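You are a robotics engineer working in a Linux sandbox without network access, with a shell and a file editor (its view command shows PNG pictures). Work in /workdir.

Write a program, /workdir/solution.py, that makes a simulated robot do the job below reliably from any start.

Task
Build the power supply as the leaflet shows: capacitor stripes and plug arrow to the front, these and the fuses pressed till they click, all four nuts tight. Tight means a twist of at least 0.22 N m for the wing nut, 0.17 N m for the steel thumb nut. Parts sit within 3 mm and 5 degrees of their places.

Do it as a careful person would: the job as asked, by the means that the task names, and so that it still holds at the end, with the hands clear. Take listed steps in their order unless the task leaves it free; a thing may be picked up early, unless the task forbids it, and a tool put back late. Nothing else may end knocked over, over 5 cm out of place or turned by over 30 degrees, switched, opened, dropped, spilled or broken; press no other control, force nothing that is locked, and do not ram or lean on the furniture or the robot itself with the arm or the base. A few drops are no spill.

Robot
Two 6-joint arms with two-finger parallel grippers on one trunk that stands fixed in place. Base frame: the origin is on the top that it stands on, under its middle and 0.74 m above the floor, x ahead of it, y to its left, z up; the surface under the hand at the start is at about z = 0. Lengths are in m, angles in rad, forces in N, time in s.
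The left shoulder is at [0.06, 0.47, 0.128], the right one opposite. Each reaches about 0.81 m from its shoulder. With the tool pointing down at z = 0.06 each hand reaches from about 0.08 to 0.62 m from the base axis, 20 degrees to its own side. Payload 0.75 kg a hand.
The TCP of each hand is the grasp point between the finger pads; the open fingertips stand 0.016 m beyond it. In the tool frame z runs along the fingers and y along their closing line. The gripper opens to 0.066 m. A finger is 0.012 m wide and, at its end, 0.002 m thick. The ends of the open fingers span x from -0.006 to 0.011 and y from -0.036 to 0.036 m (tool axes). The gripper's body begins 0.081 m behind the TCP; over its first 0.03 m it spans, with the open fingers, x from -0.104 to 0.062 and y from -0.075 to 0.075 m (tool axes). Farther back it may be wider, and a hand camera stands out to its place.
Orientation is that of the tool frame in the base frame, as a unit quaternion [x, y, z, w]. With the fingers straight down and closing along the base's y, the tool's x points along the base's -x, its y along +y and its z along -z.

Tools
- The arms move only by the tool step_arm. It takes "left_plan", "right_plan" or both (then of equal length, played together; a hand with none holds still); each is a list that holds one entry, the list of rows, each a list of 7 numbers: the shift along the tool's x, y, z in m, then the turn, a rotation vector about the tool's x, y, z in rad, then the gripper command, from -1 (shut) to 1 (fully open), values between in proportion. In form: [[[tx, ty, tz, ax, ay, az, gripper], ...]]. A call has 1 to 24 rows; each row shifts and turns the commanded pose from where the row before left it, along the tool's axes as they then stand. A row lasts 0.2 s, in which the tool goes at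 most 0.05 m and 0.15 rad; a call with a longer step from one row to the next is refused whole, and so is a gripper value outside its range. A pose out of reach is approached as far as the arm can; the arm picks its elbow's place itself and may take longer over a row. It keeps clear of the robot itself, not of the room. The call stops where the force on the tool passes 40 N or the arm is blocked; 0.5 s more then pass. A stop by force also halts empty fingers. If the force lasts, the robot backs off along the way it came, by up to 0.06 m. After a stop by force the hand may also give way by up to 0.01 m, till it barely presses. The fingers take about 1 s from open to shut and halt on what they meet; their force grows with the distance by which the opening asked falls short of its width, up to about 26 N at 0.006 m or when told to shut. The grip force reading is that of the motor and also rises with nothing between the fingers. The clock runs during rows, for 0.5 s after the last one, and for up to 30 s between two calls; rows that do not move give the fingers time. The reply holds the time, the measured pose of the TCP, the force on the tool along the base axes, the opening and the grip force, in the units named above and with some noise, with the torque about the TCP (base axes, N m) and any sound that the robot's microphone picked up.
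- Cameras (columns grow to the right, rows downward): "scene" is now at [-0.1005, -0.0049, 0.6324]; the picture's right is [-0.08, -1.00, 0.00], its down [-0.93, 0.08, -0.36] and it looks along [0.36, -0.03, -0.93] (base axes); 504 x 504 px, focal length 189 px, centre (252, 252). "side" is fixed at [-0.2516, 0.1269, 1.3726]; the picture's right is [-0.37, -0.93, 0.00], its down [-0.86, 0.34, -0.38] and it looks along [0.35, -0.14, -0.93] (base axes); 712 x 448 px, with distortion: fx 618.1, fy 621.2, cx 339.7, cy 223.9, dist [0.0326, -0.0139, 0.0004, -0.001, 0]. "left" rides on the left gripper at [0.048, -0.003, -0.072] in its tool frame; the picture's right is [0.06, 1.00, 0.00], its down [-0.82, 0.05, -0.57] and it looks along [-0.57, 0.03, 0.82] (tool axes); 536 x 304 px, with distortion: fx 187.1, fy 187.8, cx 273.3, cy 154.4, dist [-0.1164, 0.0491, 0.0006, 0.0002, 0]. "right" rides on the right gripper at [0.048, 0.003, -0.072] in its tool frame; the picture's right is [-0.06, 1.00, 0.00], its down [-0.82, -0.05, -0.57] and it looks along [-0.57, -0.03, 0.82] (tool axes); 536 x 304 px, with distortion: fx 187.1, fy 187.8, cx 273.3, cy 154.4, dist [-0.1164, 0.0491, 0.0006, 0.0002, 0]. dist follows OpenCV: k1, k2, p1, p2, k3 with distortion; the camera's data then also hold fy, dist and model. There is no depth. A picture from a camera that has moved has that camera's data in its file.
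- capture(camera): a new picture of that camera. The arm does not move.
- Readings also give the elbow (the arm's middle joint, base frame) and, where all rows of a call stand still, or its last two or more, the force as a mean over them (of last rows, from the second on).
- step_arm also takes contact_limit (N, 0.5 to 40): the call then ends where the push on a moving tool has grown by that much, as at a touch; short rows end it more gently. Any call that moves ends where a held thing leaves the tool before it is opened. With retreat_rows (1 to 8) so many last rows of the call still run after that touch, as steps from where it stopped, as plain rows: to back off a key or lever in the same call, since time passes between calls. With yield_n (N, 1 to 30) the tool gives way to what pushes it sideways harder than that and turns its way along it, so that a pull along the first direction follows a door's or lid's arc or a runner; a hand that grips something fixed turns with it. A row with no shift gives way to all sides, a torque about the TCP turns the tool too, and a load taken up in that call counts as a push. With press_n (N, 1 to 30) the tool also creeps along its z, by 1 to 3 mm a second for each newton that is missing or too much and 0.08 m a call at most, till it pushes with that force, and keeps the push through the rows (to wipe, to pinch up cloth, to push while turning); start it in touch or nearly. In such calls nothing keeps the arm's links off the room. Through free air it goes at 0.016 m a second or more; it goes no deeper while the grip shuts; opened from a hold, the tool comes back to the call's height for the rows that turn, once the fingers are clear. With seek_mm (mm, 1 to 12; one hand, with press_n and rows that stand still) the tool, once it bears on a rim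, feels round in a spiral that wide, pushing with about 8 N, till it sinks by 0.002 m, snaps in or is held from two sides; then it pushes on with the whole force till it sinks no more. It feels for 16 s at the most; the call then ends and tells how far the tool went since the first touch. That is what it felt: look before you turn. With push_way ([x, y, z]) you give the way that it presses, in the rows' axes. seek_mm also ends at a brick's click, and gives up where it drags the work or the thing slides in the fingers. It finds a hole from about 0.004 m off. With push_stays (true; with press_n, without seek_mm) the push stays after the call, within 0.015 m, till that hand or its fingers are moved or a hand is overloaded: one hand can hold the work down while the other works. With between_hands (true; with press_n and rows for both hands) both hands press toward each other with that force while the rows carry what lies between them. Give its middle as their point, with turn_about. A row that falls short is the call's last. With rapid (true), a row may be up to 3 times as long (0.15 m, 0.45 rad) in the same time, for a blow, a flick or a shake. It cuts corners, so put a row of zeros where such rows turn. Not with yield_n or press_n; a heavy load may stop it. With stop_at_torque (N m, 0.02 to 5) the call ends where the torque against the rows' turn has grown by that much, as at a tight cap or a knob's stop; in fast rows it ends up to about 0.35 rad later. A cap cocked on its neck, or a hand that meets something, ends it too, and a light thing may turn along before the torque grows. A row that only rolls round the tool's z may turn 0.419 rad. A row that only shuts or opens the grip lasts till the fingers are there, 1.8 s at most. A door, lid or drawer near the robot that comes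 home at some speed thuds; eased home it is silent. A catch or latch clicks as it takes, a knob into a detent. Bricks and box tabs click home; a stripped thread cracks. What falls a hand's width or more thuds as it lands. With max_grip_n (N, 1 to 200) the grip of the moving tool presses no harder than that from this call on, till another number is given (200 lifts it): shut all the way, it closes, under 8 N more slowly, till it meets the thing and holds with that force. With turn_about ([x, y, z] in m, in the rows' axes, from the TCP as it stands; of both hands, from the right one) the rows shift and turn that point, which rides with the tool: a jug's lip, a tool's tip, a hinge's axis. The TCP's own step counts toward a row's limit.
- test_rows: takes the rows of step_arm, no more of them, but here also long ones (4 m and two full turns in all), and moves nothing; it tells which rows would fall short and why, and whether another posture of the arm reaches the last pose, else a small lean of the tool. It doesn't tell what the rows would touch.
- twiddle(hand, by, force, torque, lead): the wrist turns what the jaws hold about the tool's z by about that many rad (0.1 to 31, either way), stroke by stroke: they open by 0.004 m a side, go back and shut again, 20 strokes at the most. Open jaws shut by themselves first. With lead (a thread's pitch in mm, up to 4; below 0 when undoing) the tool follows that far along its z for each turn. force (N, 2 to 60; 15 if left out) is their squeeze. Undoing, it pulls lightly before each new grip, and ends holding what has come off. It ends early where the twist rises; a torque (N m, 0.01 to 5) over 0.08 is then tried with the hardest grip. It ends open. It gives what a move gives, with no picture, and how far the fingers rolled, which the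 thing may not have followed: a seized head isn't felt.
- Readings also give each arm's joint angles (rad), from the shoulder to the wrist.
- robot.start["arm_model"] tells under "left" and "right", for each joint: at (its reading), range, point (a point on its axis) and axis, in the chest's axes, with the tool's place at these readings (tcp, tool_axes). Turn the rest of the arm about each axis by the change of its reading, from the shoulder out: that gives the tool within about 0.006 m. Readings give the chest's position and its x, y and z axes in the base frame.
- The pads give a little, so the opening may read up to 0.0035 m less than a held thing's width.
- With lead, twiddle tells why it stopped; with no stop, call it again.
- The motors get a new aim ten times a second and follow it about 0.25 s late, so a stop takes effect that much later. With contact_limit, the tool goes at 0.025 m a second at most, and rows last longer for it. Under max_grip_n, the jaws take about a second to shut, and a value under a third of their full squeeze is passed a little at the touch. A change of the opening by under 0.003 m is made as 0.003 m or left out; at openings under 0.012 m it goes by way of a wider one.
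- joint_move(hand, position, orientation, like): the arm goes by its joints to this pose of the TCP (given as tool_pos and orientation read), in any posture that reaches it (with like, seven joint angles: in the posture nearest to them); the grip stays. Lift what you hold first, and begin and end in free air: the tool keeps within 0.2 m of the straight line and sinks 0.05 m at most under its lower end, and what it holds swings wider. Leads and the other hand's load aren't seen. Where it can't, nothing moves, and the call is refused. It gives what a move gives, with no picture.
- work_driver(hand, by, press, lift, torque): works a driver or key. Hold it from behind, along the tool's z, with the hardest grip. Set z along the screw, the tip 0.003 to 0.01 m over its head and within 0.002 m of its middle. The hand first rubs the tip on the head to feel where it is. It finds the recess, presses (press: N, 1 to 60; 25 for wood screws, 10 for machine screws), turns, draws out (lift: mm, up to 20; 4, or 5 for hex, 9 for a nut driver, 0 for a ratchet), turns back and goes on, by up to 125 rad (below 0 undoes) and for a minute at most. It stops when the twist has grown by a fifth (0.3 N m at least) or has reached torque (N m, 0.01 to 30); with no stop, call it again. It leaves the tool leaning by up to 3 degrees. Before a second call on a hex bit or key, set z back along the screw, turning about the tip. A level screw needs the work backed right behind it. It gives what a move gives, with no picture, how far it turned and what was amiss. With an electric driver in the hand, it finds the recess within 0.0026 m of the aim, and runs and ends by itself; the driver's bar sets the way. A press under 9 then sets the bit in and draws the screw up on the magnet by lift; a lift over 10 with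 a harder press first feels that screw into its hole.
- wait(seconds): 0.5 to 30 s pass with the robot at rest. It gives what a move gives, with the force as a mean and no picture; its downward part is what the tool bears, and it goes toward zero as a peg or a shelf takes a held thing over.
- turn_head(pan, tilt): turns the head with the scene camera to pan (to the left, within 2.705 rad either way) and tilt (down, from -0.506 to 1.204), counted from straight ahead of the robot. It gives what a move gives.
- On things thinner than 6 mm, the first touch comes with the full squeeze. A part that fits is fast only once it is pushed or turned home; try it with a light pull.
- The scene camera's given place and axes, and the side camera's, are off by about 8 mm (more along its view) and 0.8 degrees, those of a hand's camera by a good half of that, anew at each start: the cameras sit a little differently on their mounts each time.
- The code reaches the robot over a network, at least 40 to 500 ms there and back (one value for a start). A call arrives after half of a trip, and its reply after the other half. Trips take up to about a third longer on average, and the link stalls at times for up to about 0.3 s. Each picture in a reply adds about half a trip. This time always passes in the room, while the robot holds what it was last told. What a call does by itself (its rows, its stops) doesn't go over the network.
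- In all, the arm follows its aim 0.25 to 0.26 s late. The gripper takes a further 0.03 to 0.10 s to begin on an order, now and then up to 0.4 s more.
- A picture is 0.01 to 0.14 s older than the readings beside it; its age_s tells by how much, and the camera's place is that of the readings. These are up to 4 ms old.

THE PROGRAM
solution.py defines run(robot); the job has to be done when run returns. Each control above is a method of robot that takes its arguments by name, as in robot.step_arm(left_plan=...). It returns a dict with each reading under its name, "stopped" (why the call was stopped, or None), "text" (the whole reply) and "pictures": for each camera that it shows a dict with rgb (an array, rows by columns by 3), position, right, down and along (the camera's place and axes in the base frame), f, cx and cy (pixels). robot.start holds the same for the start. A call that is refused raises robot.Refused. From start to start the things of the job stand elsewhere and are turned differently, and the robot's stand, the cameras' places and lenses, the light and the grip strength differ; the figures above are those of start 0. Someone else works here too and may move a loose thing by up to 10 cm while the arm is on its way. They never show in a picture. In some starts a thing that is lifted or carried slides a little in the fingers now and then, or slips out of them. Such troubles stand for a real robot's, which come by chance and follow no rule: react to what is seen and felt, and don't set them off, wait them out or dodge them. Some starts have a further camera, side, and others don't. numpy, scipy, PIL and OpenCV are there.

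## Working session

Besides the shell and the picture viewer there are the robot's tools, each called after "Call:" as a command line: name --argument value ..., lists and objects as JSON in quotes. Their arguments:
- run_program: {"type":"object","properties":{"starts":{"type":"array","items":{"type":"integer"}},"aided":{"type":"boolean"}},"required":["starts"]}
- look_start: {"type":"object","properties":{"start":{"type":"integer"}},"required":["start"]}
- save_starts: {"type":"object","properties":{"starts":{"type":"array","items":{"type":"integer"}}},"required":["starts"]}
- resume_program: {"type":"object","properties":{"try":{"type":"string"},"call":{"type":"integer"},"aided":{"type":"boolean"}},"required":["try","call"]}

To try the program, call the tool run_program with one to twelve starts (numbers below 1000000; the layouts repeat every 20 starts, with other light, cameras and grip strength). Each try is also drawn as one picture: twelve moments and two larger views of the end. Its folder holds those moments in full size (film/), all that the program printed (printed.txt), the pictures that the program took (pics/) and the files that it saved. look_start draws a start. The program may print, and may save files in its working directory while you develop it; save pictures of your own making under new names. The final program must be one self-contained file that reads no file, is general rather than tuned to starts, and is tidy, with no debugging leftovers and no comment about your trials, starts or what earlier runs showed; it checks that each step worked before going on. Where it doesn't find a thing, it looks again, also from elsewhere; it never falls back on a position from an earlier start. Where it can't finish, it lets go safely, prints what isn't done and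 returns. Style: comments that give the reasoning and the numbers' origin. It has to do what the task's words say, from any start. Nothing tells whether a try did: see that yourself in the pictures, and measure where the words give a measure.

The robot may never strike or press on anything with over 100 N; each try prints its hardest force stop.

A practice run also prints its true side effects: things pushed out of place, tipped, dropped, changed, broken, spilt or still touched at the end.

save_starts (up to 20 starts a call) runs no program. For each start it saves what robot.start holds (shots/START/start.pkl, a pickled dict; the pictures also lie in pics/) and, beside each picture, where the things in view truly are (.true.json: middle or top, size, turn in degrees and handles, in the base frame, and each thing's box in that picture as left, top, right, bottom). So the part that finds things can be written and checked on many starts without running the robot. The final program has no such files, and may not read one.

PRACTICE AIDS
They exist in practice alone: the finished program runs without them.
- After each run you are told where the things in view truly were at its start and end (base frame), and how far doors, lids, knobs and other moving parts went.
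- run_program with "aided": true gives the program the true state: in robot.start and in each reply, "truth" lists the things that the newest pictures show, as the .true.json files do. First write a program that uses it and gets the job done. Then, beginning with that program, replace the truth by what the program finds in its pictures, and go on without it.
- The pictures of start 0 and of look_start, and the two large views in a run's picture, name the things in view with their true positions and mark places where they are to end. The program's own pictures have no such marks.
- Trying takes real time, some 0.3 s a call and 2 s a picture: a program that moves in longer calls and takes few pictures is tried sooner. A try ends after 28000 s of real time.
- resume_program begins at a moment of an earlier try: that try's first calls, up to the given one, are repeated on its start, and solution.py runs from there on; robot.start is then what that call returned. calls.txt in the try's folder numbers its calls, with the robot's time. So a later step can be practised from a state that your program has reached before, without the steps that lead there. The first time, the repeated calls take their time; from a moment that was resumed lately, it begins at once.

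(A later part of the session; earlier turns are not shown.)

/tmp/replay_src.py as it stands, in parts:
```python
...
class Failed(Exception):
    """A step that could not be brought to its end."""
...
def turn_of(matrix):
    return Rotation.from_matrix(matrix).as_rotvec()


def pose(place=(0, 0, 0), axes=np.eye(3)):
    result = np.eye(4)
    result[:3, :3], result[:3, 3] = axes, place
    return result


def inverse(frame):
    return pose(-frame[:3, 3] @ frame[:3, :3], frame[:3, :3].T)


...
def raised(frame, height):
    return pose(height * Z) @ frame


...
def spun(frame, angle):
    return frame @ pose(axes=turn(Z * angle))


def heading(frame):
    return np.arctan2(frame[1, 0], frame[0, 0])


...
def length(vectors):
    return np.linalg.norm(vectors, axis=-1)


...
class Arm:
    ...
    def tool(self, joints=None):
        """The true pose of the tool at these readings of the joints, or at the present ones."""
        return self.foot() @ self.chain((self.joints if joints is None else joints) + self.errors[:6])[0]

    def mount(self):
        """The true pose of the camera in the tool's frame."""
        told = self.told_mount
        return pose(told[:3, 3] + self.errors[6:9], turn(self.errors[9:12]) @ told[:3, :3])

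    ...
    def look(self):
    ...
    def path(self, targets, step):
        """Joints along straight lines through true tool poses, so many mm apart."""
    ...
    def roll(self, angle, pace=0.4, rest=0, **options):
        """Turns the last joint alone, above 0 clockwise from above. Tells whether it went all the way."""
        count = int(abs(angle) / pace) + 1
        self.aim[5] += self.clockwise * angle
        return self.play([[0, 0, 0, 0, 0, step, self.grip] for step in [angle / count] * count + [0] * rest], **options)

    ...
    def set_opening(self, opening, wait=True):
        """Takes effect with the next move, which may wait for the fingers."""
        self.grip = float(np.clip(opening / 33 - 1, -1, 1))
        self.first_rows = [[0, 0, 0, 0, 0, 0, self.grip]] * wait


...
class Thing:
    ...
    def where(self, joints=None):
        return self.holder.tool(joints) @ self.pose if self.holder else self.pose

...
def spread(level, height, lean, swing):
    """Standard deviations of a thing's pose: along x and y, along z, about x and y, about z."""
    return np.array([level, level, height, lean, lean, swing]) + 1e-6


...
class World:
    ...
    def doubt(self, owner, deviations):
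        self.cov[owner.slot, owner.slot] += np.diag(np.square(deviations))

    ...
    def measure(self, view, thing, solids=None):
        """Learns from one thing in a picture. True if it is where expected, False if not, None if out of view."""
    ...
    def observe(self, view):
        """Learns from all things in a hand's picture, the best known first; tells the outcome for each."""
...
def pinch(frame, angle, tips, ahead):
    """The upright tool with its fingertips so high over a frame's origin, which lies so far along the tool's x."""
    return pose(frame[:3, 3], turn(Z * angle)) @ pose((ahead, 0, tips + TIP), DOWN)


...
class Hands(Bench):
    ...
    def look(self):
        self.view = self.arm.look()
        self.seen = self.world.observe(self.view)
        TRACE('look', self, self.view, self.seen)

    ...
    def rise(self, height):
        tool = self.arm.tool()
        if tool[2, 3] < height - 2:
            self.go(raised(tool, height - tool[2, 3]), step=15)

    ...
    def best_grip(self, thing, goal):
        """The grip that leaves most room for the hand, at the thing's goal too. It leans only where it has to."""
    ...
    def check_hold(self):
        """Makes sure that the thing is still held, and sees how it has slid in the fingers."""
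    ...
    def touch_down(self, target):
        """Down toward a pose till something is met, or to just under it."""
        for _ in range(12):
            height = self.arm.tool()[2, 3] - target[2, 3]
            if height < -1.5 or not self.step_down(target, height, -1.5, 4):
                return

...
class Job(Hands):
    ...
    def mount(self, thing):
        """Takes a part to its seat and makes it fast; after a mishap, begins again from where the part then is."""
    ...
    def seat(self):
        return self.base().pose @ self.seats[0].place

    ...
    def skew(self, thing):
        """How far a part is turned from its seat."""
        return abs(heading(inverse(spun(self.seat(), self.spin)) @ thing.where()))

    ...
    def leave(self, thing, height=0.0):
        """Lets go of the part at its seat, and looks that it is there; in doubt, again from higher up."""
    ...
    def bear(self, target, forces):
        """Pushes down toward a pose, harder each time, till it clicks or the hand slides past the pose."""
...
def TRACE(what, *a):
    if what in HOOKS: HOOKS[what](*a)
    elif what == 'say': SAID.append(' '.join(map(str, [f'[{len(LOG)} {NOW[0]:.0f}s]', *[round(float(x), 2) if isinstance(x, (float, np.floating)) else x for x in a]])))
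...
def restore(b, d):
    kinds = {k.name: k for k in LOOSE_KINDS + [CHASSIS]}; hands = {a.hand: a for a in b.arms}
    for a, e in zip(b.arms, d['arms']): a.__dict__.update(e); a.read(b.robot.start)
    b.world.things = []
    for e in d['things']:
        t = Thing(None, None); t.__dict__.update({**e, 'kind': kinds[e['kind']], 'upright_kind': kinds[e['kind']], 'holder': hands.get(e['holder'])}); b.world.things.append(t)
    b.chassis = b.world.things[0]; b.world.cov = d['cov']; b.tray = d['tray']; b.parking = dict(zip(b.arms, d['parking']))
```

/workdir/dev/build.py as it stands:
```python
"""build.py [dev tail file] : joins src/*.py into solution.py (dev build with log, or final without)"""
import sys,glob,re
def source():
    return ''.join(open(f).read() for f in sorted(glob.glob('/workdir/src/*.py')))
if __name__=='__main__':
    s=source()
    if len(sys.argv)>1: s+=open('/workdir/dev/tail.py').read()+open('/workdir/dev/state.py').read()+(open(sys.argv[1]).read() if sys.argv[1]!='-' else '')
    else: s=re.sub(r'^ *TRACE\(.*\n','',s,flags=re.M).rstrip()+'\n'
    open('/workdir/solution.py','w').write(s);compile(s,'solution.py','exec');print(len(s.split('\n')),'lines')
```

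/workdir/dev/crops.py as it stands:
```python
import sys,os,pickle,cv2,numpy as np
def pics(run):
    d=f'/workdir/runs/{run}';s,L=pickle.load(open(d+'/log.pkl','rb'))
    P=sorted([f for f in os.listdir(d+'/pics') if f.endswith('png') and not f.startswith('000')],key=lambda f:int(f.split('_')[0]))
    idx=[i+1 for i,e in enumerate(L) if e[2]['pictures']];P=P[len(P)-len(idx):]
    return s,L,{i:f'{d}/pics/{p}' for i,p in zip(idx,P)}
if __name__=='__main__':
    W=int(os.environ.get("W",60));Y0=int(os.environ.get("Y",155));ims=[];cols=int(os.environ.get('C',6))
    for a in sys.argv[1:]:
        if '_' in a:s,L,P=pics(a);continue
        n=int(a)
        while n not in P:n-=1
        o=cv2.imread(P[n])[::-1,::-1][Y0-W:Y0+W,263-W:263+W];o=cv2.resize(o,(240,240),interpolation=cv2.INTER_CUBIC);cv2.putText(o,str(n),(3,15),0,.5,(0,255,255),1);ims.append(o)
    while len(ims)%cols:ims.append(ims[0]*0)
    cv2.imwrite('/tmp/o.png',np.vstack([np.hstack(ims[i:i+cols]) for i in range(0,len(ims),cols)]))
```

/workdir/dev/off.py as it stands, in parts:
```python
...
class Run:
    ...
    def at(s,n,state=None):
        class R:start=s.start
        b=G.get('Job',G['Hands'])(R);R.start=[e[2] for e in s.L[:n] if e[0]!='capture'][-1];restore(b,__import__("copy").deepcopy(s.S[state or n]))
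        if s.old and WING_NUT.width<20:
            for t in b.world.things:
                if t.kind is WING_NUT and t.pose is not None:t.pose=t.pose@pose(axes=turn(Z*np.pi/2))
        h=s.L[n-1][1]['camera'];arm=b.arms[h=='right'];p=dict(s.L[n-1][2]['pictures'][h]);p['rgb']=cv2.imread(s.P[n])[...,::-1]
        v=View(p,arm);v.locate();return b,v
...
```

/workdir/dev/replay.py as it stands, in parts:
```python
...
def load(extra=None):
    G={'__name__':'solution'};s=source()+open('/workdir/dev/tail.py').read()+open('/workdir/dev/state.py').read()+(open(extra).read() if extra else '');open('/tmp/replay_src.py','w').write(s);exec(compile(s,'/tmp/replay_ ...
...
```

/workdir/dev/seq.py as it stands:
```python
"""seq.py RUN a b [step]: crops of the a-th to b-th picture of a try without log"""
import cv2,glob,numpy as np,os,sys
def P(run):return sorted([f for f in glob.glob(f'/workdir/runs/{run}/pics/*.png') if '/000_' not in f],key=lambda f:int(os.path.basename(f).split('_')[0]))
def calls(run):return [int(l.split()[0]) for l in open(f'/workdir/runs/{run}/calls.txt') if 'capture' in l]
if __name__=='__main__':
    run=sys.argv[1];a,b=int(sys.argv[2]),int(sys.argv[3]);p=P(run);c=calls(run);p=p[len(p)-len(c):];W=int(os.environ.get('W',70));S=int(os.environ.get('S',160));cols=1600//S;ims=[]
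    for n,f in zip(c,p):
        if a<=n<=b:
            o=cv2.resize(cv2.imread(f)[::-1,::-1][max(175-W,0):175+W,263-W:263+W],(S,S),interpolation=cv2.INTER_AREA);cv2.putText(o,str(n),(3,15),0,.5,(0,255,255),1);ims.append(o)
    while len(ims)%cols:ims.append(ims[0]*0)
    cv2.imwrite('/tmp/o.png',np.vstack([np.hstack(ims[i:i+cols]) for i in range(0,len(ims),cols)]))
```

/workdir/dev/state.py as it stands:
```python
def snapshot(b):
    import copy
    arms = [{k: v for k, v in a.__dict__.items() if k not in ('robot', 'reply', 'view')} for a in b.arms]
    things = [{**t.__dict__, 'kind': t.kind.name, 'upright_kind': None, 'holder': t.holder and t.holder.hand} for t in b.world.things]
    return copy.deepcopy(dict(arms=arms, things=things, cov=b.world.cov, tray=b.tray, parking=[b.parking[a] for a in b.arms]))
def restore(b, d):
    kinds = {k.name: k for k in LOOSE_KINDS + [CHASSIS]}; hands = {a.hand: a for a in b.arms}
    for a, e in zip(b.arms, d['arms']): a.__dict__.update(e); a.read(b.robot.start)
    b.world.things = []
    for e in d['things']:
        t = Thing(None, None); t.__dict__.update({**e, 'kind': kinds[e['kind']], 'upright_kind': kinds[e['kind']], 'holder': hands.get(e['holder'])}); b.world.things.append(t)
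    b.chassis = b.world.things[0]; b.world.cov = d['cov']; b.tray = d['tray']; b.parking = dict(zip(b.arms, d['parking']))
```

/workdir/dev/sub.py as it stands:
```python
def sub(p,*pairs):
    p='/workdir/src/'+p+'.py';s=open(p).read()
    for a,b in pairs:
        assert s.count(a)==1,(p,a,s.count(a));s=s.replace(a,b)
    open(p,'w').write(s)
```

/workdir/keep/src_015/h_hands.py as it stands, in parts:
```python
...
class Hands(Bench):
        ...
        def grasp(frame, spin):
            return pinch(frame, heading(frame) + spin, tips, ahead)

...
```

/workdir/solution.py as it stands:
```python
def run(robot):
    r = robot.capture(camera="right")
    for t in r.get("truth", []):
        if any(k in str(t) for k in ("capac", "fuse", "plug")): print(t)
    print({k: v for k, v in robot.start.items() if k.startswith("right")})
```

Call:
resume_program --try "040_start126" --call 669 --aided true

```text
start 126: the program ran to its end; ended at 1070 s after 1 calls; force stops 0; side effects: psu can is still touched; picture: runs/042_start126/film.png
truly, at the start (base frame, m): red rubber pad middle [0.327, 0.235, 0.016], turned -90.0 degrees; ring transformer middle [0.203, 0.24, 0.019], turned -90.0 degrees; clamp disc middle [0.32, 0.323, 0.016], turned -90.0 degrees; red rubber pad middle [0.327, 0.153, 0.016], turned -90.0 degrees; ring transformer middle [0.203, 0.153, 0.019], turned -90.0 degrees; clamp disc middle [0.21, 0.323, 0.016], turned -90.0 degrees; white spacer middle [0.28, -0.175, 0.012], turned -90.0 degrees; white spacer middle [0.235, -0.175, 0.012], turned -90.0 degrees; white spacer middle [0.28, -0.223, 0.012], turned -90.0 degrees; white spacer middle [0.235, -0.223, 0.012], turned -90.0 degrees; regulator board middle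 [0.307, -0.33, 0.031], turned -90.0 degrees; wing nut middle [0.268, 0.277, 0.014], turned -78.0 degrees; wing nut middle [0.268, 0.195, 0.014], turned -103.0 degrees; steel thumb nut middle [0.185, -0.173, 0.012], turned -90.0 degrees; steel thumb nut middle [0.185, -0.227, 0.012], turned -90.0 degrees; blue capacitor middle [0.337, -0.173, 0.025], turned -55.0 degrees
truly, at the end (base frame, m): red rubber pad middle [0.229, 0.057, 0.015], turned -89.0 degrees; ring transformer middle [0.302, 0.057, 0.031], turned -86.0 degrees; clamp disc middle [0.229, 0.057, 0.046], turned -89.0 degrees; red rubber pad middle [0.302, 0.056, 0.015], turned -89.0 degrees; ring transformer middle [0.229, 0.056, 0.031], turned -90.0 degrees; clamp disc middle [0.301, 0.057, 0.046], turned -90.0 degrees; white spacer middle [0.318, -0.002, 0.021], turned -90.0 degrees; white spacer middle [0.212, -0.001, 0.021], turned -104.0 degrees; white spacer middle [0.318, -0.108, 0.021], turned -59.0 degrees; white spacer middle [0.212, -0.108, 0.021], turned -61.0 degrees; regulator board middle [0.265, -0.055, 0.044], turned -90.0 degrees; wing nut middle [0.302, 0.056, 0.056], turned 81.0 degrees; wing nut middle [0.228, 0.056, 0.056], turned -113.0 degrees; steel thumb nut middle [0.318, -0.108, 0.037], turned 73.0 degrees; steel thumb nut middle [0.212, -0.002, 0.037], turned 117.0 degrees; blue capacitor middle [0.294, -0.077, 0.052], turned -89.0 degrees
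{'name': 'blue capacitor', 'centre': [0.294, -0.077, 0.052], 'size': [0.025, 0.025, 0.04], 'yaw': -89.0, 'tilt': 3, 'foot_top_z': [0.031, 0.072]}
{'right_tool_pos': [0.2974, -0.0813, 0.0642], 'right_orientation': [-0.04, 0.999, -0.021, 0.002], 'right_contact_force': [0.4, 0.1, -0.8], 'right_torque': [0.16, -0.06, -0.02], 'right_grip_width': 0.0236, 'right_gripper_force': 25.8, 'right_joint angles': [1.033, 0.443, 0.0, 1.501, -0.026, 1.23, 0.962], 'right_elbow': [0.1539, -0.3131, 0.373]}
```

```bash
cd /workdir; python3 - <<'E'
import sys;sys.path.insert(0,'dev')
import seq,cv2,numpy as np,json
run='040_start126';p=seq.P(run);c=seq.calls(run);p=p[len(p)-len(c):];ims=[]
for n,f in zip(c,p):
    if n in (640,659,663,669,671):
        j=json.load(open(f[:-3]+'json'));print(n,f,j['position'],np.degrees(np.arctan2(j['right'][0],j['right'][1])).round(1),j['right'],j['along'])
        if n>660:ims.append(cv2.resize(cv2.imread(f)[::-1,::-1][110:220,215:315],None,fx=5,fy=5,interpolation=cv2.INTER_CUBIC))
cv2.imwrite('/tmp/o.png',np.hstack(ims))
E
```

```text
640 /workdir/runs/040_start126/pics/694_right.png [0.2513, -0.0333, 0.1398] -0.5 [-0.0085, 0.9985, -0.0543] [0.5842, -0.0391, -0.8107]
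659 /workdir/runs/040_start126/pics/713_right.png [0.2504, -0.08, 0.148] -1.4 [-0.025, 0.9991, -0.0346] [0.5848, -0.0135, -0.8111]
663 /workdir/runs/040_start126/pics/717_right.png [0.2508, -0.0803, 0.1398] -1.8 [-0.0311, 0.999, -0.032] [0.5874, -0.0077, -0.8092]
669 /workdir/runs/040_start126/pics/723_right.png [0.2502, -0.0799, 0.1352] -1.2 [-0.0211, 0.9989, -0.0416] [0.5799, -0.0216, -0.8144]
671 /workdir/runs/040_start126/pics/725_right.png [0.2502, -0.0799, 0.1746] -1.0 [-0.0182, 0.9989, -0.0444] [0.58, -0.0256, -0.8143]
```

View /tmp/o.png

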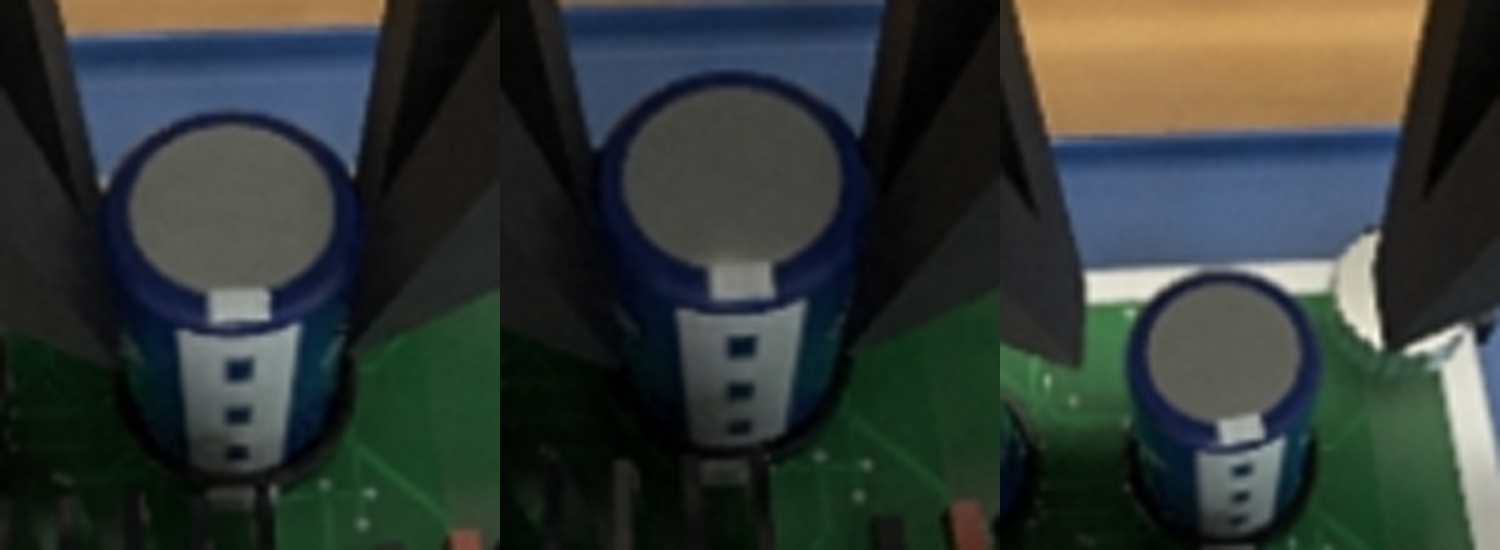

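```bash
cd /workdir && cp keep/solution_040.py solution.py; W=80 S=200 python3 dev/seq.py 040_start129 625 705; cp /tmp/o.png /tmp/o1.png; W=80 S=200 python3 dev/seq.py 040_start131 585 804
```

```text
(no output)
```

View /tmp/o1.png

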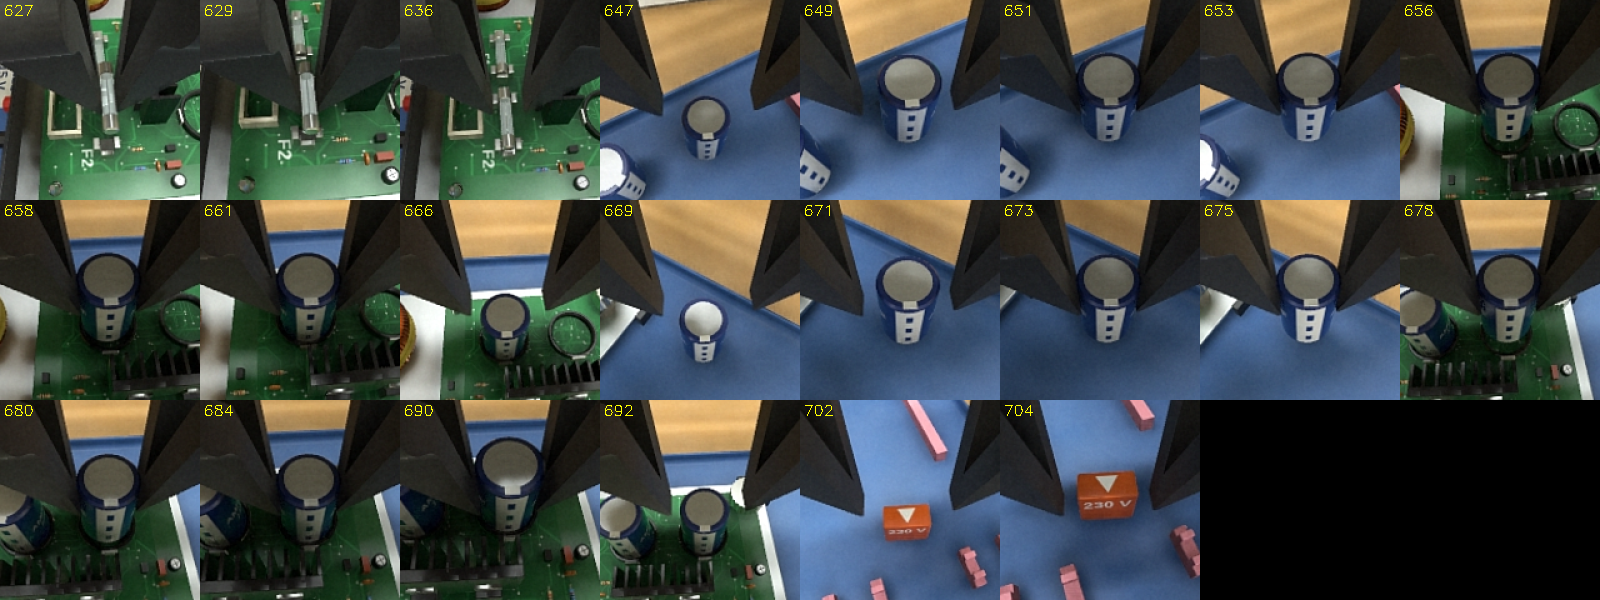

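View /tmp/o.png

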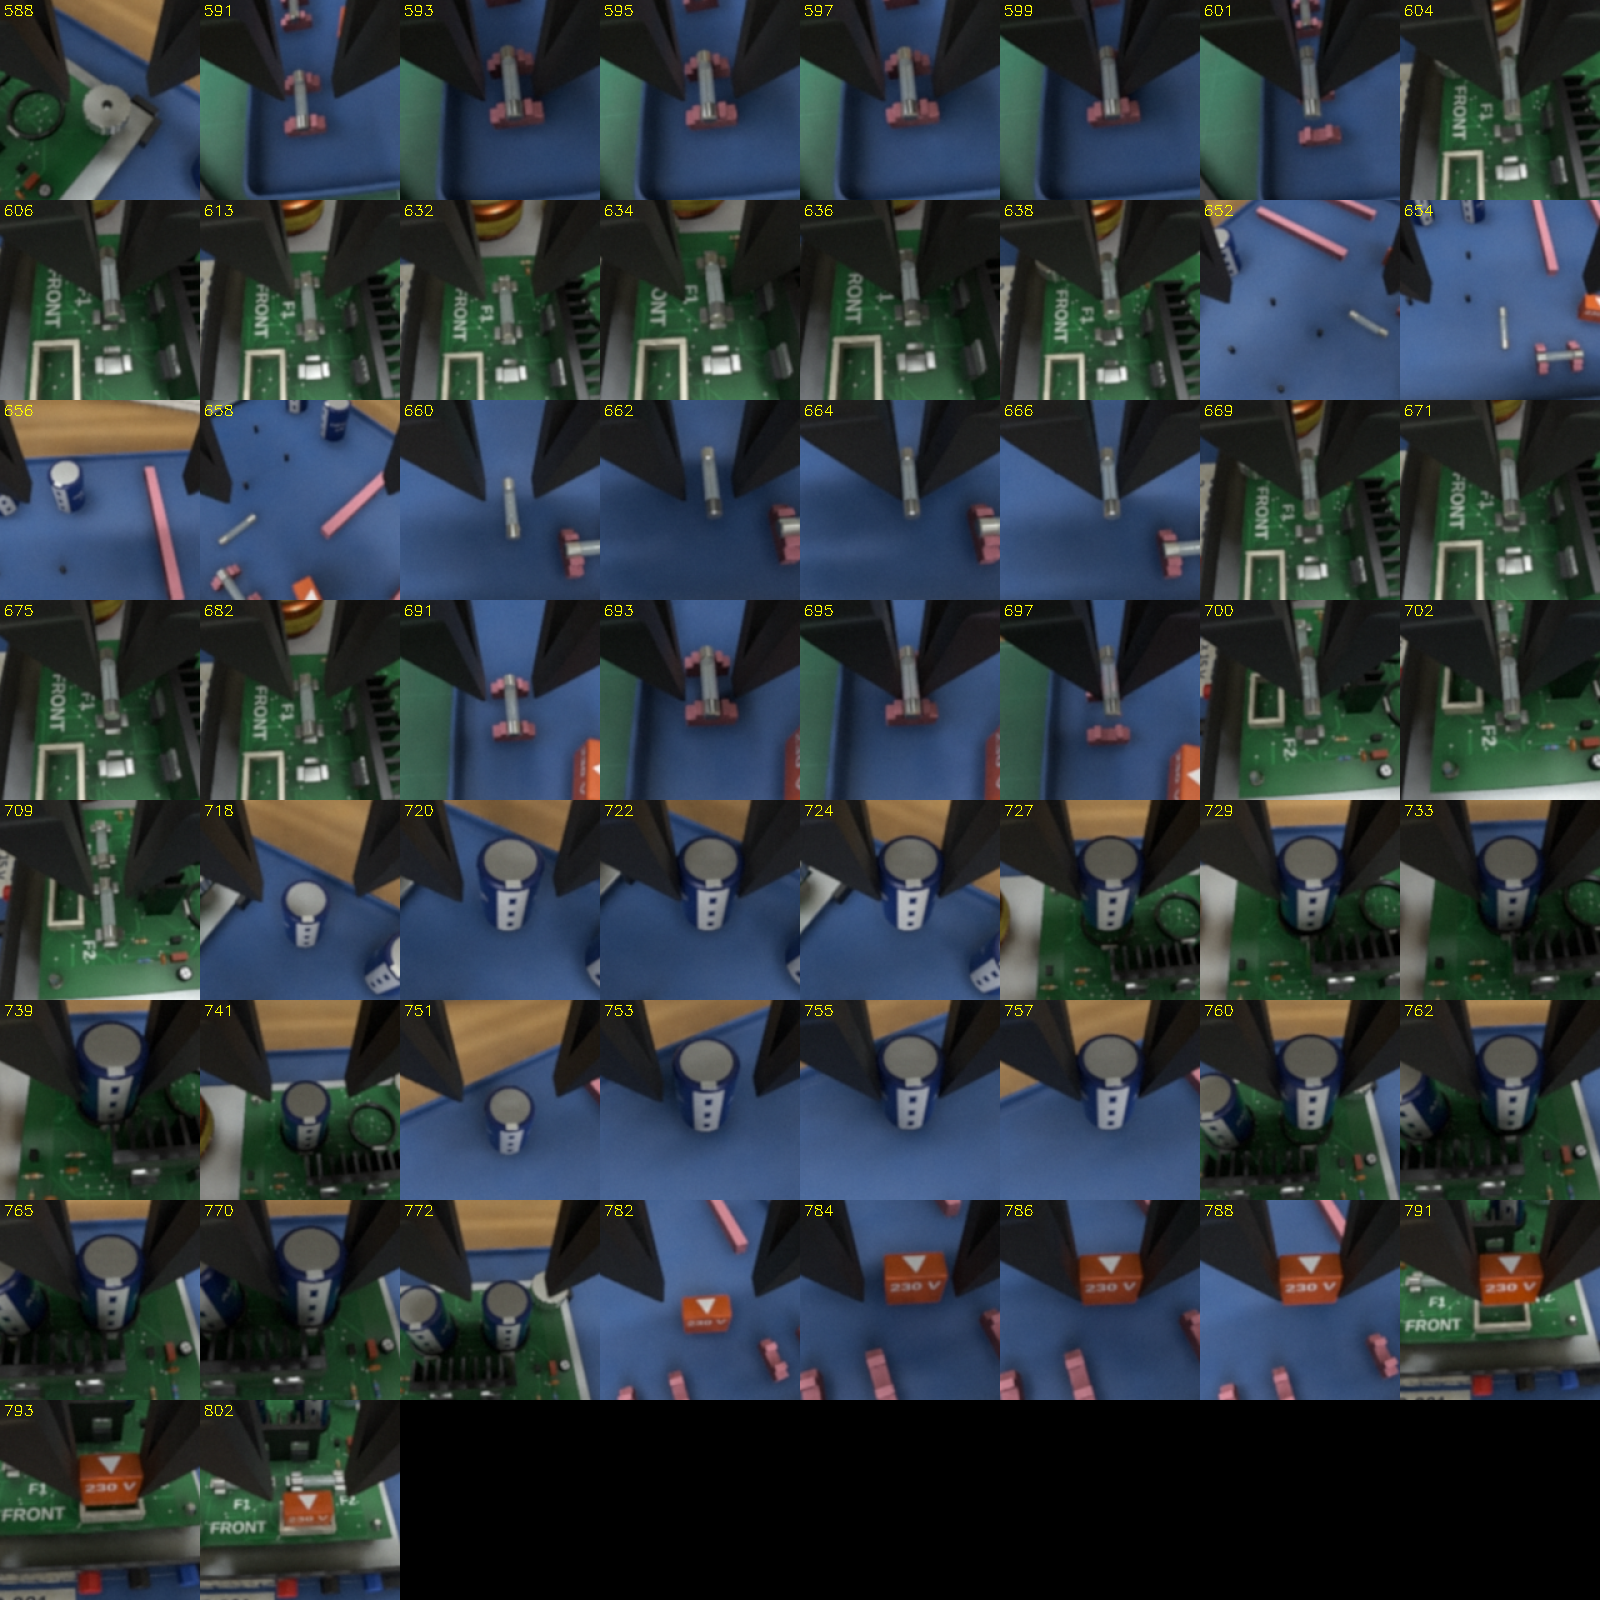

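```bash
cd /workdir && export OMP_NUM_THREADS=1 OPENBLAS_NUM_THREADS=1 && cat dev/off.py; for r in runs/02[4-9]_*; do [ -f $r/said.txt ] && [ -d $r/pics ] && echo -n "$r "; done; echo; ls states | tr '\n' ' '; echo; cat runs/0[12]*/said.txt | grep -A1 ">>.*\(snap\|click\)" | grep bear | awk '{print $4}' | sort -n | uniq -c; cat runs/0[12]*/said.txt | grep  "bear" | awk '{print $4}' | sort -n | uniq -c
```

```text
"""offline harness: the present source on the stored state and picture of a look"""
import sys;sys.path.insert(0,'/workdir/dev')
from replay import *
from crops import pics
G=load();globals().update({k:v for k,v in G.items() if not k.startswith('__') and k not in('run','play')})
class Run:
    def __init__(s,run):
        s.start,s.L,s.P=pics(run);s.S=pickle.load(open(f'/workdir/states/{run}.pkl','rb'));s.old=run<'015'
    def at(s,n,state=None):
        class R:start=s.start
        b=G.get('Job',G['Hands'])(R);R.start=[e[2] for e in s.L[:n] if e[0]!='capture'][-1];restore(b,__import__("copy").deepcopy(s.S[state or n]))
        if s.old and WING_NUT.width<20:
            for t in b.world.things:
                if t.kind is WING_NUT and t.pose is not None:t.pose=t.pose@pose(axes=turn(Z*np.pi/2))
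        h=s.L[n-1][1]['camera'];arm=b.arms[h=='right'];p=dict(s.L[n-1][2]['pictures'][h]);p['rgb']=cv2.imread(s.P[n])[...,::-1]
        v=View(p,arm);v.locate();return b,v
def sheet(ims,cols):
    while len(ims)%cols:ims.append(ims[0]*0)
    cv2.imwrite('/tmp/o.png',np.vstack([np.hstack(ims[i:i+cols]) for i in range(0,len(ims),cols)]))
runs/025_start0 runs/026_start1 runs/026_start10 runs/026_start11 runs/026_start12 runs/026_start2 runs/026_start3 runs/026_start4 runs/026_start5 runs/026_start6 runs/026_start7 runs/026_start8 runs/026_start9 runs/027_start1 runs/027_start2 runs/027_start3 runs/027_start4 runs/028_start10 runs/028_start5 runs/028_start6 runs/028_start7 runs/028_start8 runs/028_start9 runs/029_start87 runs/029_start88 runs/029_start89 runs/029_start90 runs/029_start91 runs/029_start92 runs/029_start93 runs/029_start94 runs/029_start95 runs/029_start96 runs/029_start97 runs/029_start98 
012_start2.pkl 012_start3.pkl 013_start2.pkl 015_start10.lead 015_start11.lead 015_start12.lead 015_start13.lead 015_start14.lead 015_start15.lead 015_start16.lead 015_start17.lead 015_start17.pkl 015_start6.lead 015_start7.lead 015_start8.lead 015_start8.pkl 015_start9.lead 027_start1.finds 027_start2.finds 027_start3.finds 027_start4.finds 028_start10.finds 028_start5.finds 028_start6.finds 028_start7.finds 028_start8.finds 028_start9.finds 029_start87.pkl 029_start87.stripes 029_start88.pkl 029_start89.pkl 029_start90.pkl 029_start90.stripes 029_start91.pkl 029_start92.pkl 029_start93.pkl 029_start93.stripes 029_start94.pkl 029_start95.pkl 029_start96.pkl 029_start97.pkl 029_start98.pkl 032_start119.pkl a.pkl drops.pkl pics026 
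      2 7
     25 10
     78 12
     59 15
     32 16
     68 20
      1 22
      9 23
     18 25
      3 30
    125 7
    177 10
    123 12
    152 15
     49 16
     93 20
      5 22
     18 23
     21 25
      4 29
      9 30
      4 35
```

```bash
cd /workdir && export OMP_NUM_THREADS=1 OPENBLAS_NUM_THREADS=1 && cat > /tmp/tw.py <<'E'
import sys;sys.path.insert(0,'/workdir/dev')
from off import *
for s in range(87,99):
    run=f'029_start{s}';R=Run(run);cur='';click=False
    for l in open(f'/workdir/runs/{run}/said.txt'):
        if '=====' in l:cur=l.split('===== ')[1].strip();click=False
        if '>>' in l and ('snap' in l or 'click' in l):click=True
        if cur=='capacitor' and '  left' in l:
            n=int(l[1:].split()[0]);out=[]
            for off in (0,-20,-12,-8,-4,4,8,12,20):
                b,v=R.at(n);t=min([t for t in b.world.things if t.kind is CAPACITOR and t.pose is not None],key=lambda t:length(t.where()[:2,3]-v.arm.tool()[:2,3]))
                B=[t for t in b.world.things if t.kind is BOARD][0]
                t.pose=spun(t.pose,np.radians(off));seen=b.world.observe(v)[t]
                a0=np.degrees(heading(inverse(B.pose)@t.pose))
                b.world.doubt(t,spread(0.05,0.5,0.002,0.12));m=b.world.measure(v,t)
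                out.append(f"{str(seen)[0]}{str(m)[0]}{np.degrees(heading(inverse(B.pose)@t.pose)):5.1f}")
            print(s,n,'click' if click else 'LOOSE',*out)
E
python3 /tmp/tw.py
```

```text
87 661 LOOSE TT -0.7 TT-31.8 TT -0.9 TT -0.9 TT -0.8 TT -0.6 TT -0.5 TT -0.5 TT -0.4
87 689 click TT -0.8 TT -1.4 TT -0.8 TT -0.8 TT -0.8 TT -0.7 TT -0.5 TT -0.5 TT -0.4
88 652 LOOSE TT  3.0 TT  2.2 TT  2.9 TT  3.0 TT  3.0 TT  3.1 TT  3.2 TT  3.4 TT  3.4
88 683 LOOSE TT -0.9 TT -1.5 TT -1.1 TT -1.2 TT -1.0 TT -0.7 TT -0.6 TT -0.4 TT -0.5
89 884 click TT  0.4 TT -3.1 TT  0.3 TT  0.3 TT  0.3 TT  0.5 TT  0.5 TT  0.6 TT 12.1
89 907 click TT  0.8 TT-10.9 TT  0.6 TT  0.4 TT  0.6 TT  0.8 TT  1.0 TT  1.0 TT 32.2
90 650 click TT -0.3 TT -2.7 TT -0.7 TT -0.4 TT -0.4 TT -0.2 TT -0.1 TT -0.0 TT  0.1
90 679 click TT -0.1 TT -1.4 TT -0.4 TT -0.2 TT -0.1 TT  0.0 TT  0.3 TT  0.4 TT  0.4
91 663 click TT -0.5 TT -0.7 TT -0.7 TT -0.7 TT -0.6 TT -0.5 TT -0.5 TT -0.4 TT -0.5
91 686 click TT -0.2 TT-14.6 TT -0.3 TT -0.3 TT -0.2 TT -0.1 TT  0.1 TT  0.1 TT  0.1
92 761 click TT  0.1 TT -0.0 TT  0.0 TT -0.0 TT  0.1 TT  0.2 TT  0.4 TT  0.5 TT  0.5
92 782 click TT  0.2 TT -0.2 TT -0.2 TT -0.1 TT  0.0 TT  0.2 TT  0.3 TT  0.4 TT 11.4
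93 660 click TT -0.2 TT-27.5 TT -0.4 TT -0.5 TT -0.3 TT -0.1 TT  0.0 TT  0.0 TT  0.0
93 682 click TT  0.2 TT -0.7 TT  0.0 TT -0.1 TT  0.1 TT  0.3 TT  0.6 TT  0.8 TT 14.4
94 642 click TT  0.2 TT -1.5 TT -0.1 TT -0.3 TT  0.1 TT  0.1 TT  0.3 TT  0.3 TT  2.0
94 666 click TT  0.3 TT -0.6 TT  0.1 TT  0.1 TT  0.3 TT  0.3 TT  0.5 TT  0.5 TT  0.6
95 641 click TT -0.2 TT -0.3 TT -0.3 TT -0.4 TT -0.2 TT -0.1 TT -0.1 TT -0.0 TT 31.9
95 664 click TT  0.3 TT  0.1 TT  0.2 TT -0.0 TT  0.3 TT  0.4 TT  0.5 TT  0.4 TT  0.5
96 652 click TT  0.3 TT  0.1 TT  0.2 TT  0.2 TT  0.2 TT  0.4 TT  0.4 TT  0.6 TT  0.7
96 674 click TT -0.1 TT -0.3 TT -0.3 TT -0.2 TT -0.2 TT  0.1 TT  0.2 TT  0.3 TT  0.4
97 651 click TT -0.2 TT-32.0 TT -0.4 TT -0.4 TT -0.3 TT -0.2 TT -0.1 TT -0.1 TT 13.8
97 674 click TT  0.0 TT -0.2 TT -0.1 TT -0.1 TT  0.0 TT  0.1 TT  0.2 TT  0.2 TT  0.3
98 667 click TT -0.3 TT -0.4 TT -0.4 TT -0.3 TT -0.3 TT -0.2 TT -0.1 TT -0.1 TT -0.0
98 688 click TT  0.2 TT-12.3 TT  0.1 TT  0.1 TT  0.1 TT  0.3 TT  0.5 TT  0.5 TT  0.5
```

```bash
cd /workdir && export OMP_NUM_THREADS=1 OPENBLAS_NUM_THREADS=1 && python3 - <<'E'
import sys;sys.path.insert(0,'dev')
from sub import sub
sub('h_hands',
("""    def pick(self, thing, grip):
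        arm, kind, world""","""    def grasp(self, thing, grip):
        arm, kind, world"""),
("""        arm.push = -3.0 if kind is TRANSFORMER else 0.0  # its weight
        self.go(raised(arm.tool(), 25), step=4)
        self.check_hold()
        world.doubt(thing, spread(0.1, 0.2, 0.004, 0.005))
        world.measure(self.view, thing)
        TRACE('say', '  lifted', arm.opening, thing.pose[:3, 3], turn_of(held[:3, :3].T @ thing.pose[:3, :3]) * 57.3)
""","""
    def pick(self, thing, grip):
        self.grasp(thing, grip)
        self.arm.push = -3.0 if thing.kind is TRANSFORMER else 0.0  # its weight
        self.go(raised(self.arm.tool(), 25), step=4)
        self.check_hold()
        self.world.doubt(thing, spread(0.1, 0.2, 0.004, 0.005))
        self.world.measure(self.view, thing)
        TRACE('say', '  lifted', self.arm.opening, thing.pose[:3, 3])
"""),
("""        if thing.kind is CAPACITOR:  # it can twist as well, and neither the pads nor its ring square it
            self.world.doubt(thing, spread(0.05, 0.5, 0.002, 0.12))
            self.world.measure(self.view, thing)
            TRACE('say', '  twist', heading(thing.pose) * 57.3, thing.pose[:3, 3])
""","""        if thing.kind is CAPACITOR:
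            self.see_twist(thing)

    def see_twist(self, capacitor):
        \"\"\"Measures a capacitor's turn anew in the newest picture: neither the pads nor its ring square it.\"\"\"
        self.world.doubt(capacitor, spread(0.05, 0.5, 0.002, 0.12))
        self.world.measure(self.view, capacitor)
        TRACE('say', '  twist', heading(capacitor.pose) * 57.3, capacitor.pose[:3, 3])
"""))
sub('i_job',
("""        \"\"\"How far a part is turned from its seat.\"\"\"
        return abs(heading(inverse(spun(self.seat(), self.spin)) @ thing.where()))
""","""        \"\"\"How far a part is turned from its seat, above 0 counterclockwise from above.\"\"\"
        return heading(inverse(spun(self.seat(), self.spin)) @ thing.where())
"""),
("if self.skew(thing) > SKEW / 2:","if abs(self.skew(thing)) > SKEW / 2:"),
("""        self.leave(thing, 0 if arm.clicked else proud)
        if not arm.clicked:
            arm.set_opening(0)
            top = pinch(self.seat(), heading(arm.tool()) + np.pi, kind.top + 0.5, MID_TIP)
            for forces in ((16, 23, 30), (22, 29, 35)):  # the task's push fits take 25 N at the most
                self.go(raised(top, proud + 3), step=4)
                self.touch_down(top)
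                self.bear(top, forces)
                self.go(raised(top, 15), step=5)
                if arm.clicked:
                    self.world.put(thing, spun(self.seat(), self.spin), JUST_PLACED)
                    return
            # It may have jammed aslant, so it is taken out, to be laid down and taken anew.
            self.world.doubt(thing, JUST_FOUND)
            self.pick(thing, self.best_grip(thing, self.seat()))
            raise Failed(f"the {kind.name} did not click")
""","""        self.leave(thing, 0 if arm.clicked else proud)
        if not arm.clicked and kind is CAPACITOR:
            self.square_up(thing)
        if not arm.clicked:
            self.press_with_tips(thing)

    def square_up(self, capacitor):
        \"\"\"A capacitor that is let go before its click may turn by some degrees. It is turned back where it stands.\"\"\"
        for _ in range(5):
            self.see_twist(capacitor)
            TRACE('say', '  SKEW', self.skew(capacitor) * 57.3)
            if abs(self.skew(capacitor)) < SKEW / 2:
                return
            self.grasp(capacitor, self.best_grip(capacitor, self.seat()))
            self.arm.roll(self.skew(capacitor), rest=1)
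            self.leave(capacitor, PUSH_FITS[CAPACITOR][0])
        raise Failed("the capacitor's stripe did not stay to the front")

    def press_with_tips(self, thing):
        arm, kind = self.arm, thing.kind
        arm.set_opening(0)
        top = pinch(self.seat(), heading(arm.tool()) + np.pi, kind.top + 0.5, MID_TIP)
        for forces in ((16, 23, 30), (22, 28, 33)):  # the task's push fits take 25 N at the most
            self.go(raised(top, PUSH_FITS[kind][0] + 3), step=4)
            self.touch_down(top)
            self.bear(top, forces)
            self.go(raised(top, 15), step=5)
            if arm.clicked:
                self.world.put(thing, spun(self.seat(), self.spin), JUST_PLACED)
                return
        # It may have jammed aslant, so it is taken out, to be laid down and taken anew.
        self.world.doubt(thing, JUST_FOUND)
        self.pick(thing, self.best_grip(thing, self.seat()))
        raise Failed(f"the {kind.name} did not click")
"""))
E
grep -n "^\[6[3-8][0-9] " runs/029_start88/said.txt | cut -c1-150
cat > dev/exp_square.py <<'E'

def experiment(robot):
    job = Job(robot); restore(job, pickle.load(open('/workdir/states/029_start88.pkl', 'rb'))[652]); job.seats = job.seats[-3:]
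    job.arm = job.arms[1]
    c = next(t for t in job.world.things if t.kind is CAPACITOR and t.mounted)
    job.look(); job.square_up(c)
    for off in (8, -8, 12, -5, 20, -15):
        job.grasp(c, job.best_grip(c, job.seat())); job.arm.roll(job.skew(c) - np.radians(off), rest=1); job.leave(c, 1.1)
        TRACE('say', 'TWISTED BY', off)
        job.square_up(c)
    job.press_with_tips(c); job.arm.set_opening(34); job.rise(110); job.look(); job.see_twist(c); TRACE('say', 'FINAL', job.skew(c) * 57.3)
    job.seats.pop(0)
    c = next(t for t in job.world.things if t.kind is CAPACITOR and not t.mounted)
    job.mount(c); job.arm.set_opening(34); job.rise(112); job.look(); job.see_twist(c); TRACE('say', 'FINAL', job.skew(c) * 57.3)
E
python3 dev/build.py dev/exp_square.py
```

```text
441:[631 1024s]   confirm True 0.48
442:[631 1024s]   approach 0 [  0.65  -0.7  -34.14]
443:[633 1027s]   approach 1 [ 0.05 -0.43  0.08]
444:[633 1027s]   confirm True 0.47
445:[635 1029s]   taken 23.5 [ 1.11  0.   38.86] [ 1.28  0.13 38.88]
446:[637 1031s]   height capacitor 0.0 0.53 0.53
447:[637 1031s]   twist 179.91 [ 1.29  0.16 39.02]
448:[637 1031s]   lifted 23.5 [ 1.3   0.19 39.1 ] [0.06 0.24 0.13]
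449:[640 1036s]   height capacitor 0.0 0.37 0.37
450:[640 1036s]   twist 173.97 [ 1.43  0.15 39.42]
451:[642 1039s]   height capacitor 0.0 0.54 0.54
452:[642 1039s]   twist 173.48 [ 1.43  0.16 39.57]
453:[642 1039s]   over True [-0.33 -0.43  8.3 ]
454:[643 1040s]   lower 0 [0.2  0.06 4.89] [0. 0. 1.] 
455:[644 1042s]   lower 0 [-0.15 -0.49  0.92] [0. 2. 4.] 
456:[645 1042s]   height capacitor 0.0 0.51 0.51
457:[645 1042s]   twist 173.62 [ 1.46  0.16 39.62]
458:[646 1044s]   bear 10 [ 0.02 -0.03  0.49] [-0. -1. 15.]
459:[647 1045s]   bear 15 [0.33 0.08 0.73] [-0.  0. 18.]
460:[648 1046s]   bear 20 [-0.6  -0.61 -2.31] [ 2.  5. 19.]
461:[650 1047s]   height capacitor 3.0 0.52 0.32
462:[650 1047s]   twist 173.02 [ 1.5   0.18 36.55]
463:[652 1050s]   left True 0.49 0.37 [ 0.12 -0.08  1.11]
464:[656 1057s]   bear 16 [-0.44 -0.74  0.05] [ 1.  2. 18.]
465:[657 1058s]    >> heard: snap
466:[657 1058s]   bear 23 [-0.68  0.18 -1.07] [-0.  1. 25.]
467:[659 1061s] ===== capacitor
468:[659 1061s]   grip 0.0 [0. 0. 0.] 13.82 1.81
469:[662 1066s]   confirm True 0.48
470:[662 1066s]   approach 0 [ -0.77  -1.27 -35.81]
471:[664 1068s]   approach 1 [ 0.25 -0.29  0.54]
472:[664 1068s]   confirm True 0.47
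473:[666 1070s]   taken 23.5 [ 0.2   0.   38.66] [ 1.02  0.04 38.7 ]
474:[668 1072s]   height capacitor -4.0 0.53 0.27
475:[668 1072s]   twist 179.25 [ 0.99  0.06 42.45]
476:[668 1072s]   lifted 23.5 [ 0.99  0.09 42.5 ] [0.27 0.06 0.58]
477:[671 1077s]   height capacitor 0.0 0.42 0.42
478:[671 1077s]   twist 174.27 [ 1.04  0.08 42.66]
479:[673 1080s]   height capacitor 0.0 0.52 0.52
480:[673 1080s]   twist 174.08 [ 1.09  0.05 42.76]
481:[673 1080s]   over True [-0.74  0.21  8.31]
482:[674 1081s]   lower 0 [-0.79  0.05  4.24] [0. 1. 1.] 
483:[675 1082s]   lower 0 [-0.16  0.22  1.16] [-1.  0.  2.] 
484:[676 1082s]   height capacitor 0.0 0.51 0.51
485:[676 1082s]   twist 174.43 [ 1.12  0.04 42.85]
486:[677 1084s]   bear 10 [-0.09  0.18  0.57] [-0.  1. 14.]
487:[678 1086s]   bear 15 [0.01 0.14 0.28] [-1. -1. 18.]
488:[679 1087s]   bear 20 [-0.63 -0.13 -4.  ] [ 0.  1. 19.]
489:[681 1088s]   height capacitor 4.5 0.53 0.27
490:[681 1088s]   twist 173.57 [ 1.14  0.06 38.43]
491:[683 1091s]   left True 0.46 0.35 [ 0.02 -0.33  1.17]
492:[687 1098s]    >> heard: snap
493:[687 1098s]   bear 16 [-0.41  0.1  -0.59] [ 1.  3. 17.]
494:[689 1100s] ===== plug
495:[689 1100s]   grip 0.0 [0. 0. 0.] 10.71 2.55
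2065 lines
```

Call:
resume_program --try "029_start88" --call 652

```text
start 88: the program ran to its end; ended at 1246 s after 163 calls; force stops 0; side effects: none; picture: runs/043_start88/film.png
truly, at the start (base frame, m): red rubber pad middle [0.327, 0.235, 0.016], turned -90.0 degrees; ring transformer middle [0.203, 0.24, 0.019], turned -90.0 degrees; clamp disc middle [0.32, 0.323, 0.016], turned -90.0 degrees; red rubber pad middle [0.327, 0.153, 0.016], turned -90.0 degrees; ring transformer middle [0.203, 0.153, 0.019], turned -90.0 degrees; clamp disc middle [0.21, 0.323, 0.016], turned -90.0 degrees; white spacer middle [0.28, -0.175, 0.012], turned -90.0 degrees; white spacer middle [0.235, -0.175, 0.012], turned -90.0 degrees; white spacer middle [0.28, -0.223, 0.012], turned -90.0 degrees; white spacer middle [0.235, -0.223, 0.012], turned -90.0 degrees; regulator board middle [0.307, -0.33, 0.031], turned -90.0 degrees; wing nut middle [0.268, 0.277, 0.014], turned -78.0 degrees; wing nut middle [0.268, 0.195, 0.014], turned -103.0 degrees; steel thumb nut middle [0.185, -0.173, 0.012], turned -90.0 degrees; steel thumb nut middle [0.185, -0.227, 0.012], turned -90.0 degrees; blue capacitor middle [0.337, -0.173, 0.025], turned -55.0 degrees
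truly, at the end (base frame, m): red rubber pad middle [0.228, 0.056, 0.015], turned -91.0 degrees; ring transformer middle [0.302, 0.055, 0.031], turned -91.0 degrees; clamp disc middle [0.228, 0.056, 0.046], turned -91.0 degrees; red rubber pad middle [0.302, 0.056, 0.015], turned -91.0 degrees; ring transformer middle [0.228, 0.055, 0.031], turned -91.0 degrees; clamp disc middle [0.302, 0.056, 0.046], turned -91.0 degrees; white spacer middle [0.212, -0.002, 0.021], turned -106.0 degrees; white spacer middle [0.212, -0.109, 0.021], turned -91.0 degrees; white spacer middle [0.318, -0.109, 0.021], turned -91.0 degrees; white spacer middle [0.318, -0.003, 0.021], turned -76.0 degrees; regulator board middle [0.266, -0.056, 0.044], turned -90.0 degrees; wing nut middle [0.302, 0.056, 0.056], turned 67.0 degrees; wing nut middle [0.228, 0.056, 0.056], turned -112.0 degrees; steel thumb nut middle [0.212, -0.002, 0.037], turned 116.0 degrees; steel thumb nut middle [0.318, -0.108, 0.037], turned 106.0 degrees; blue capacitor middle [0.295, -0.078, 0.05], turned -92.0 degrees
end 163 1245.9 8
```

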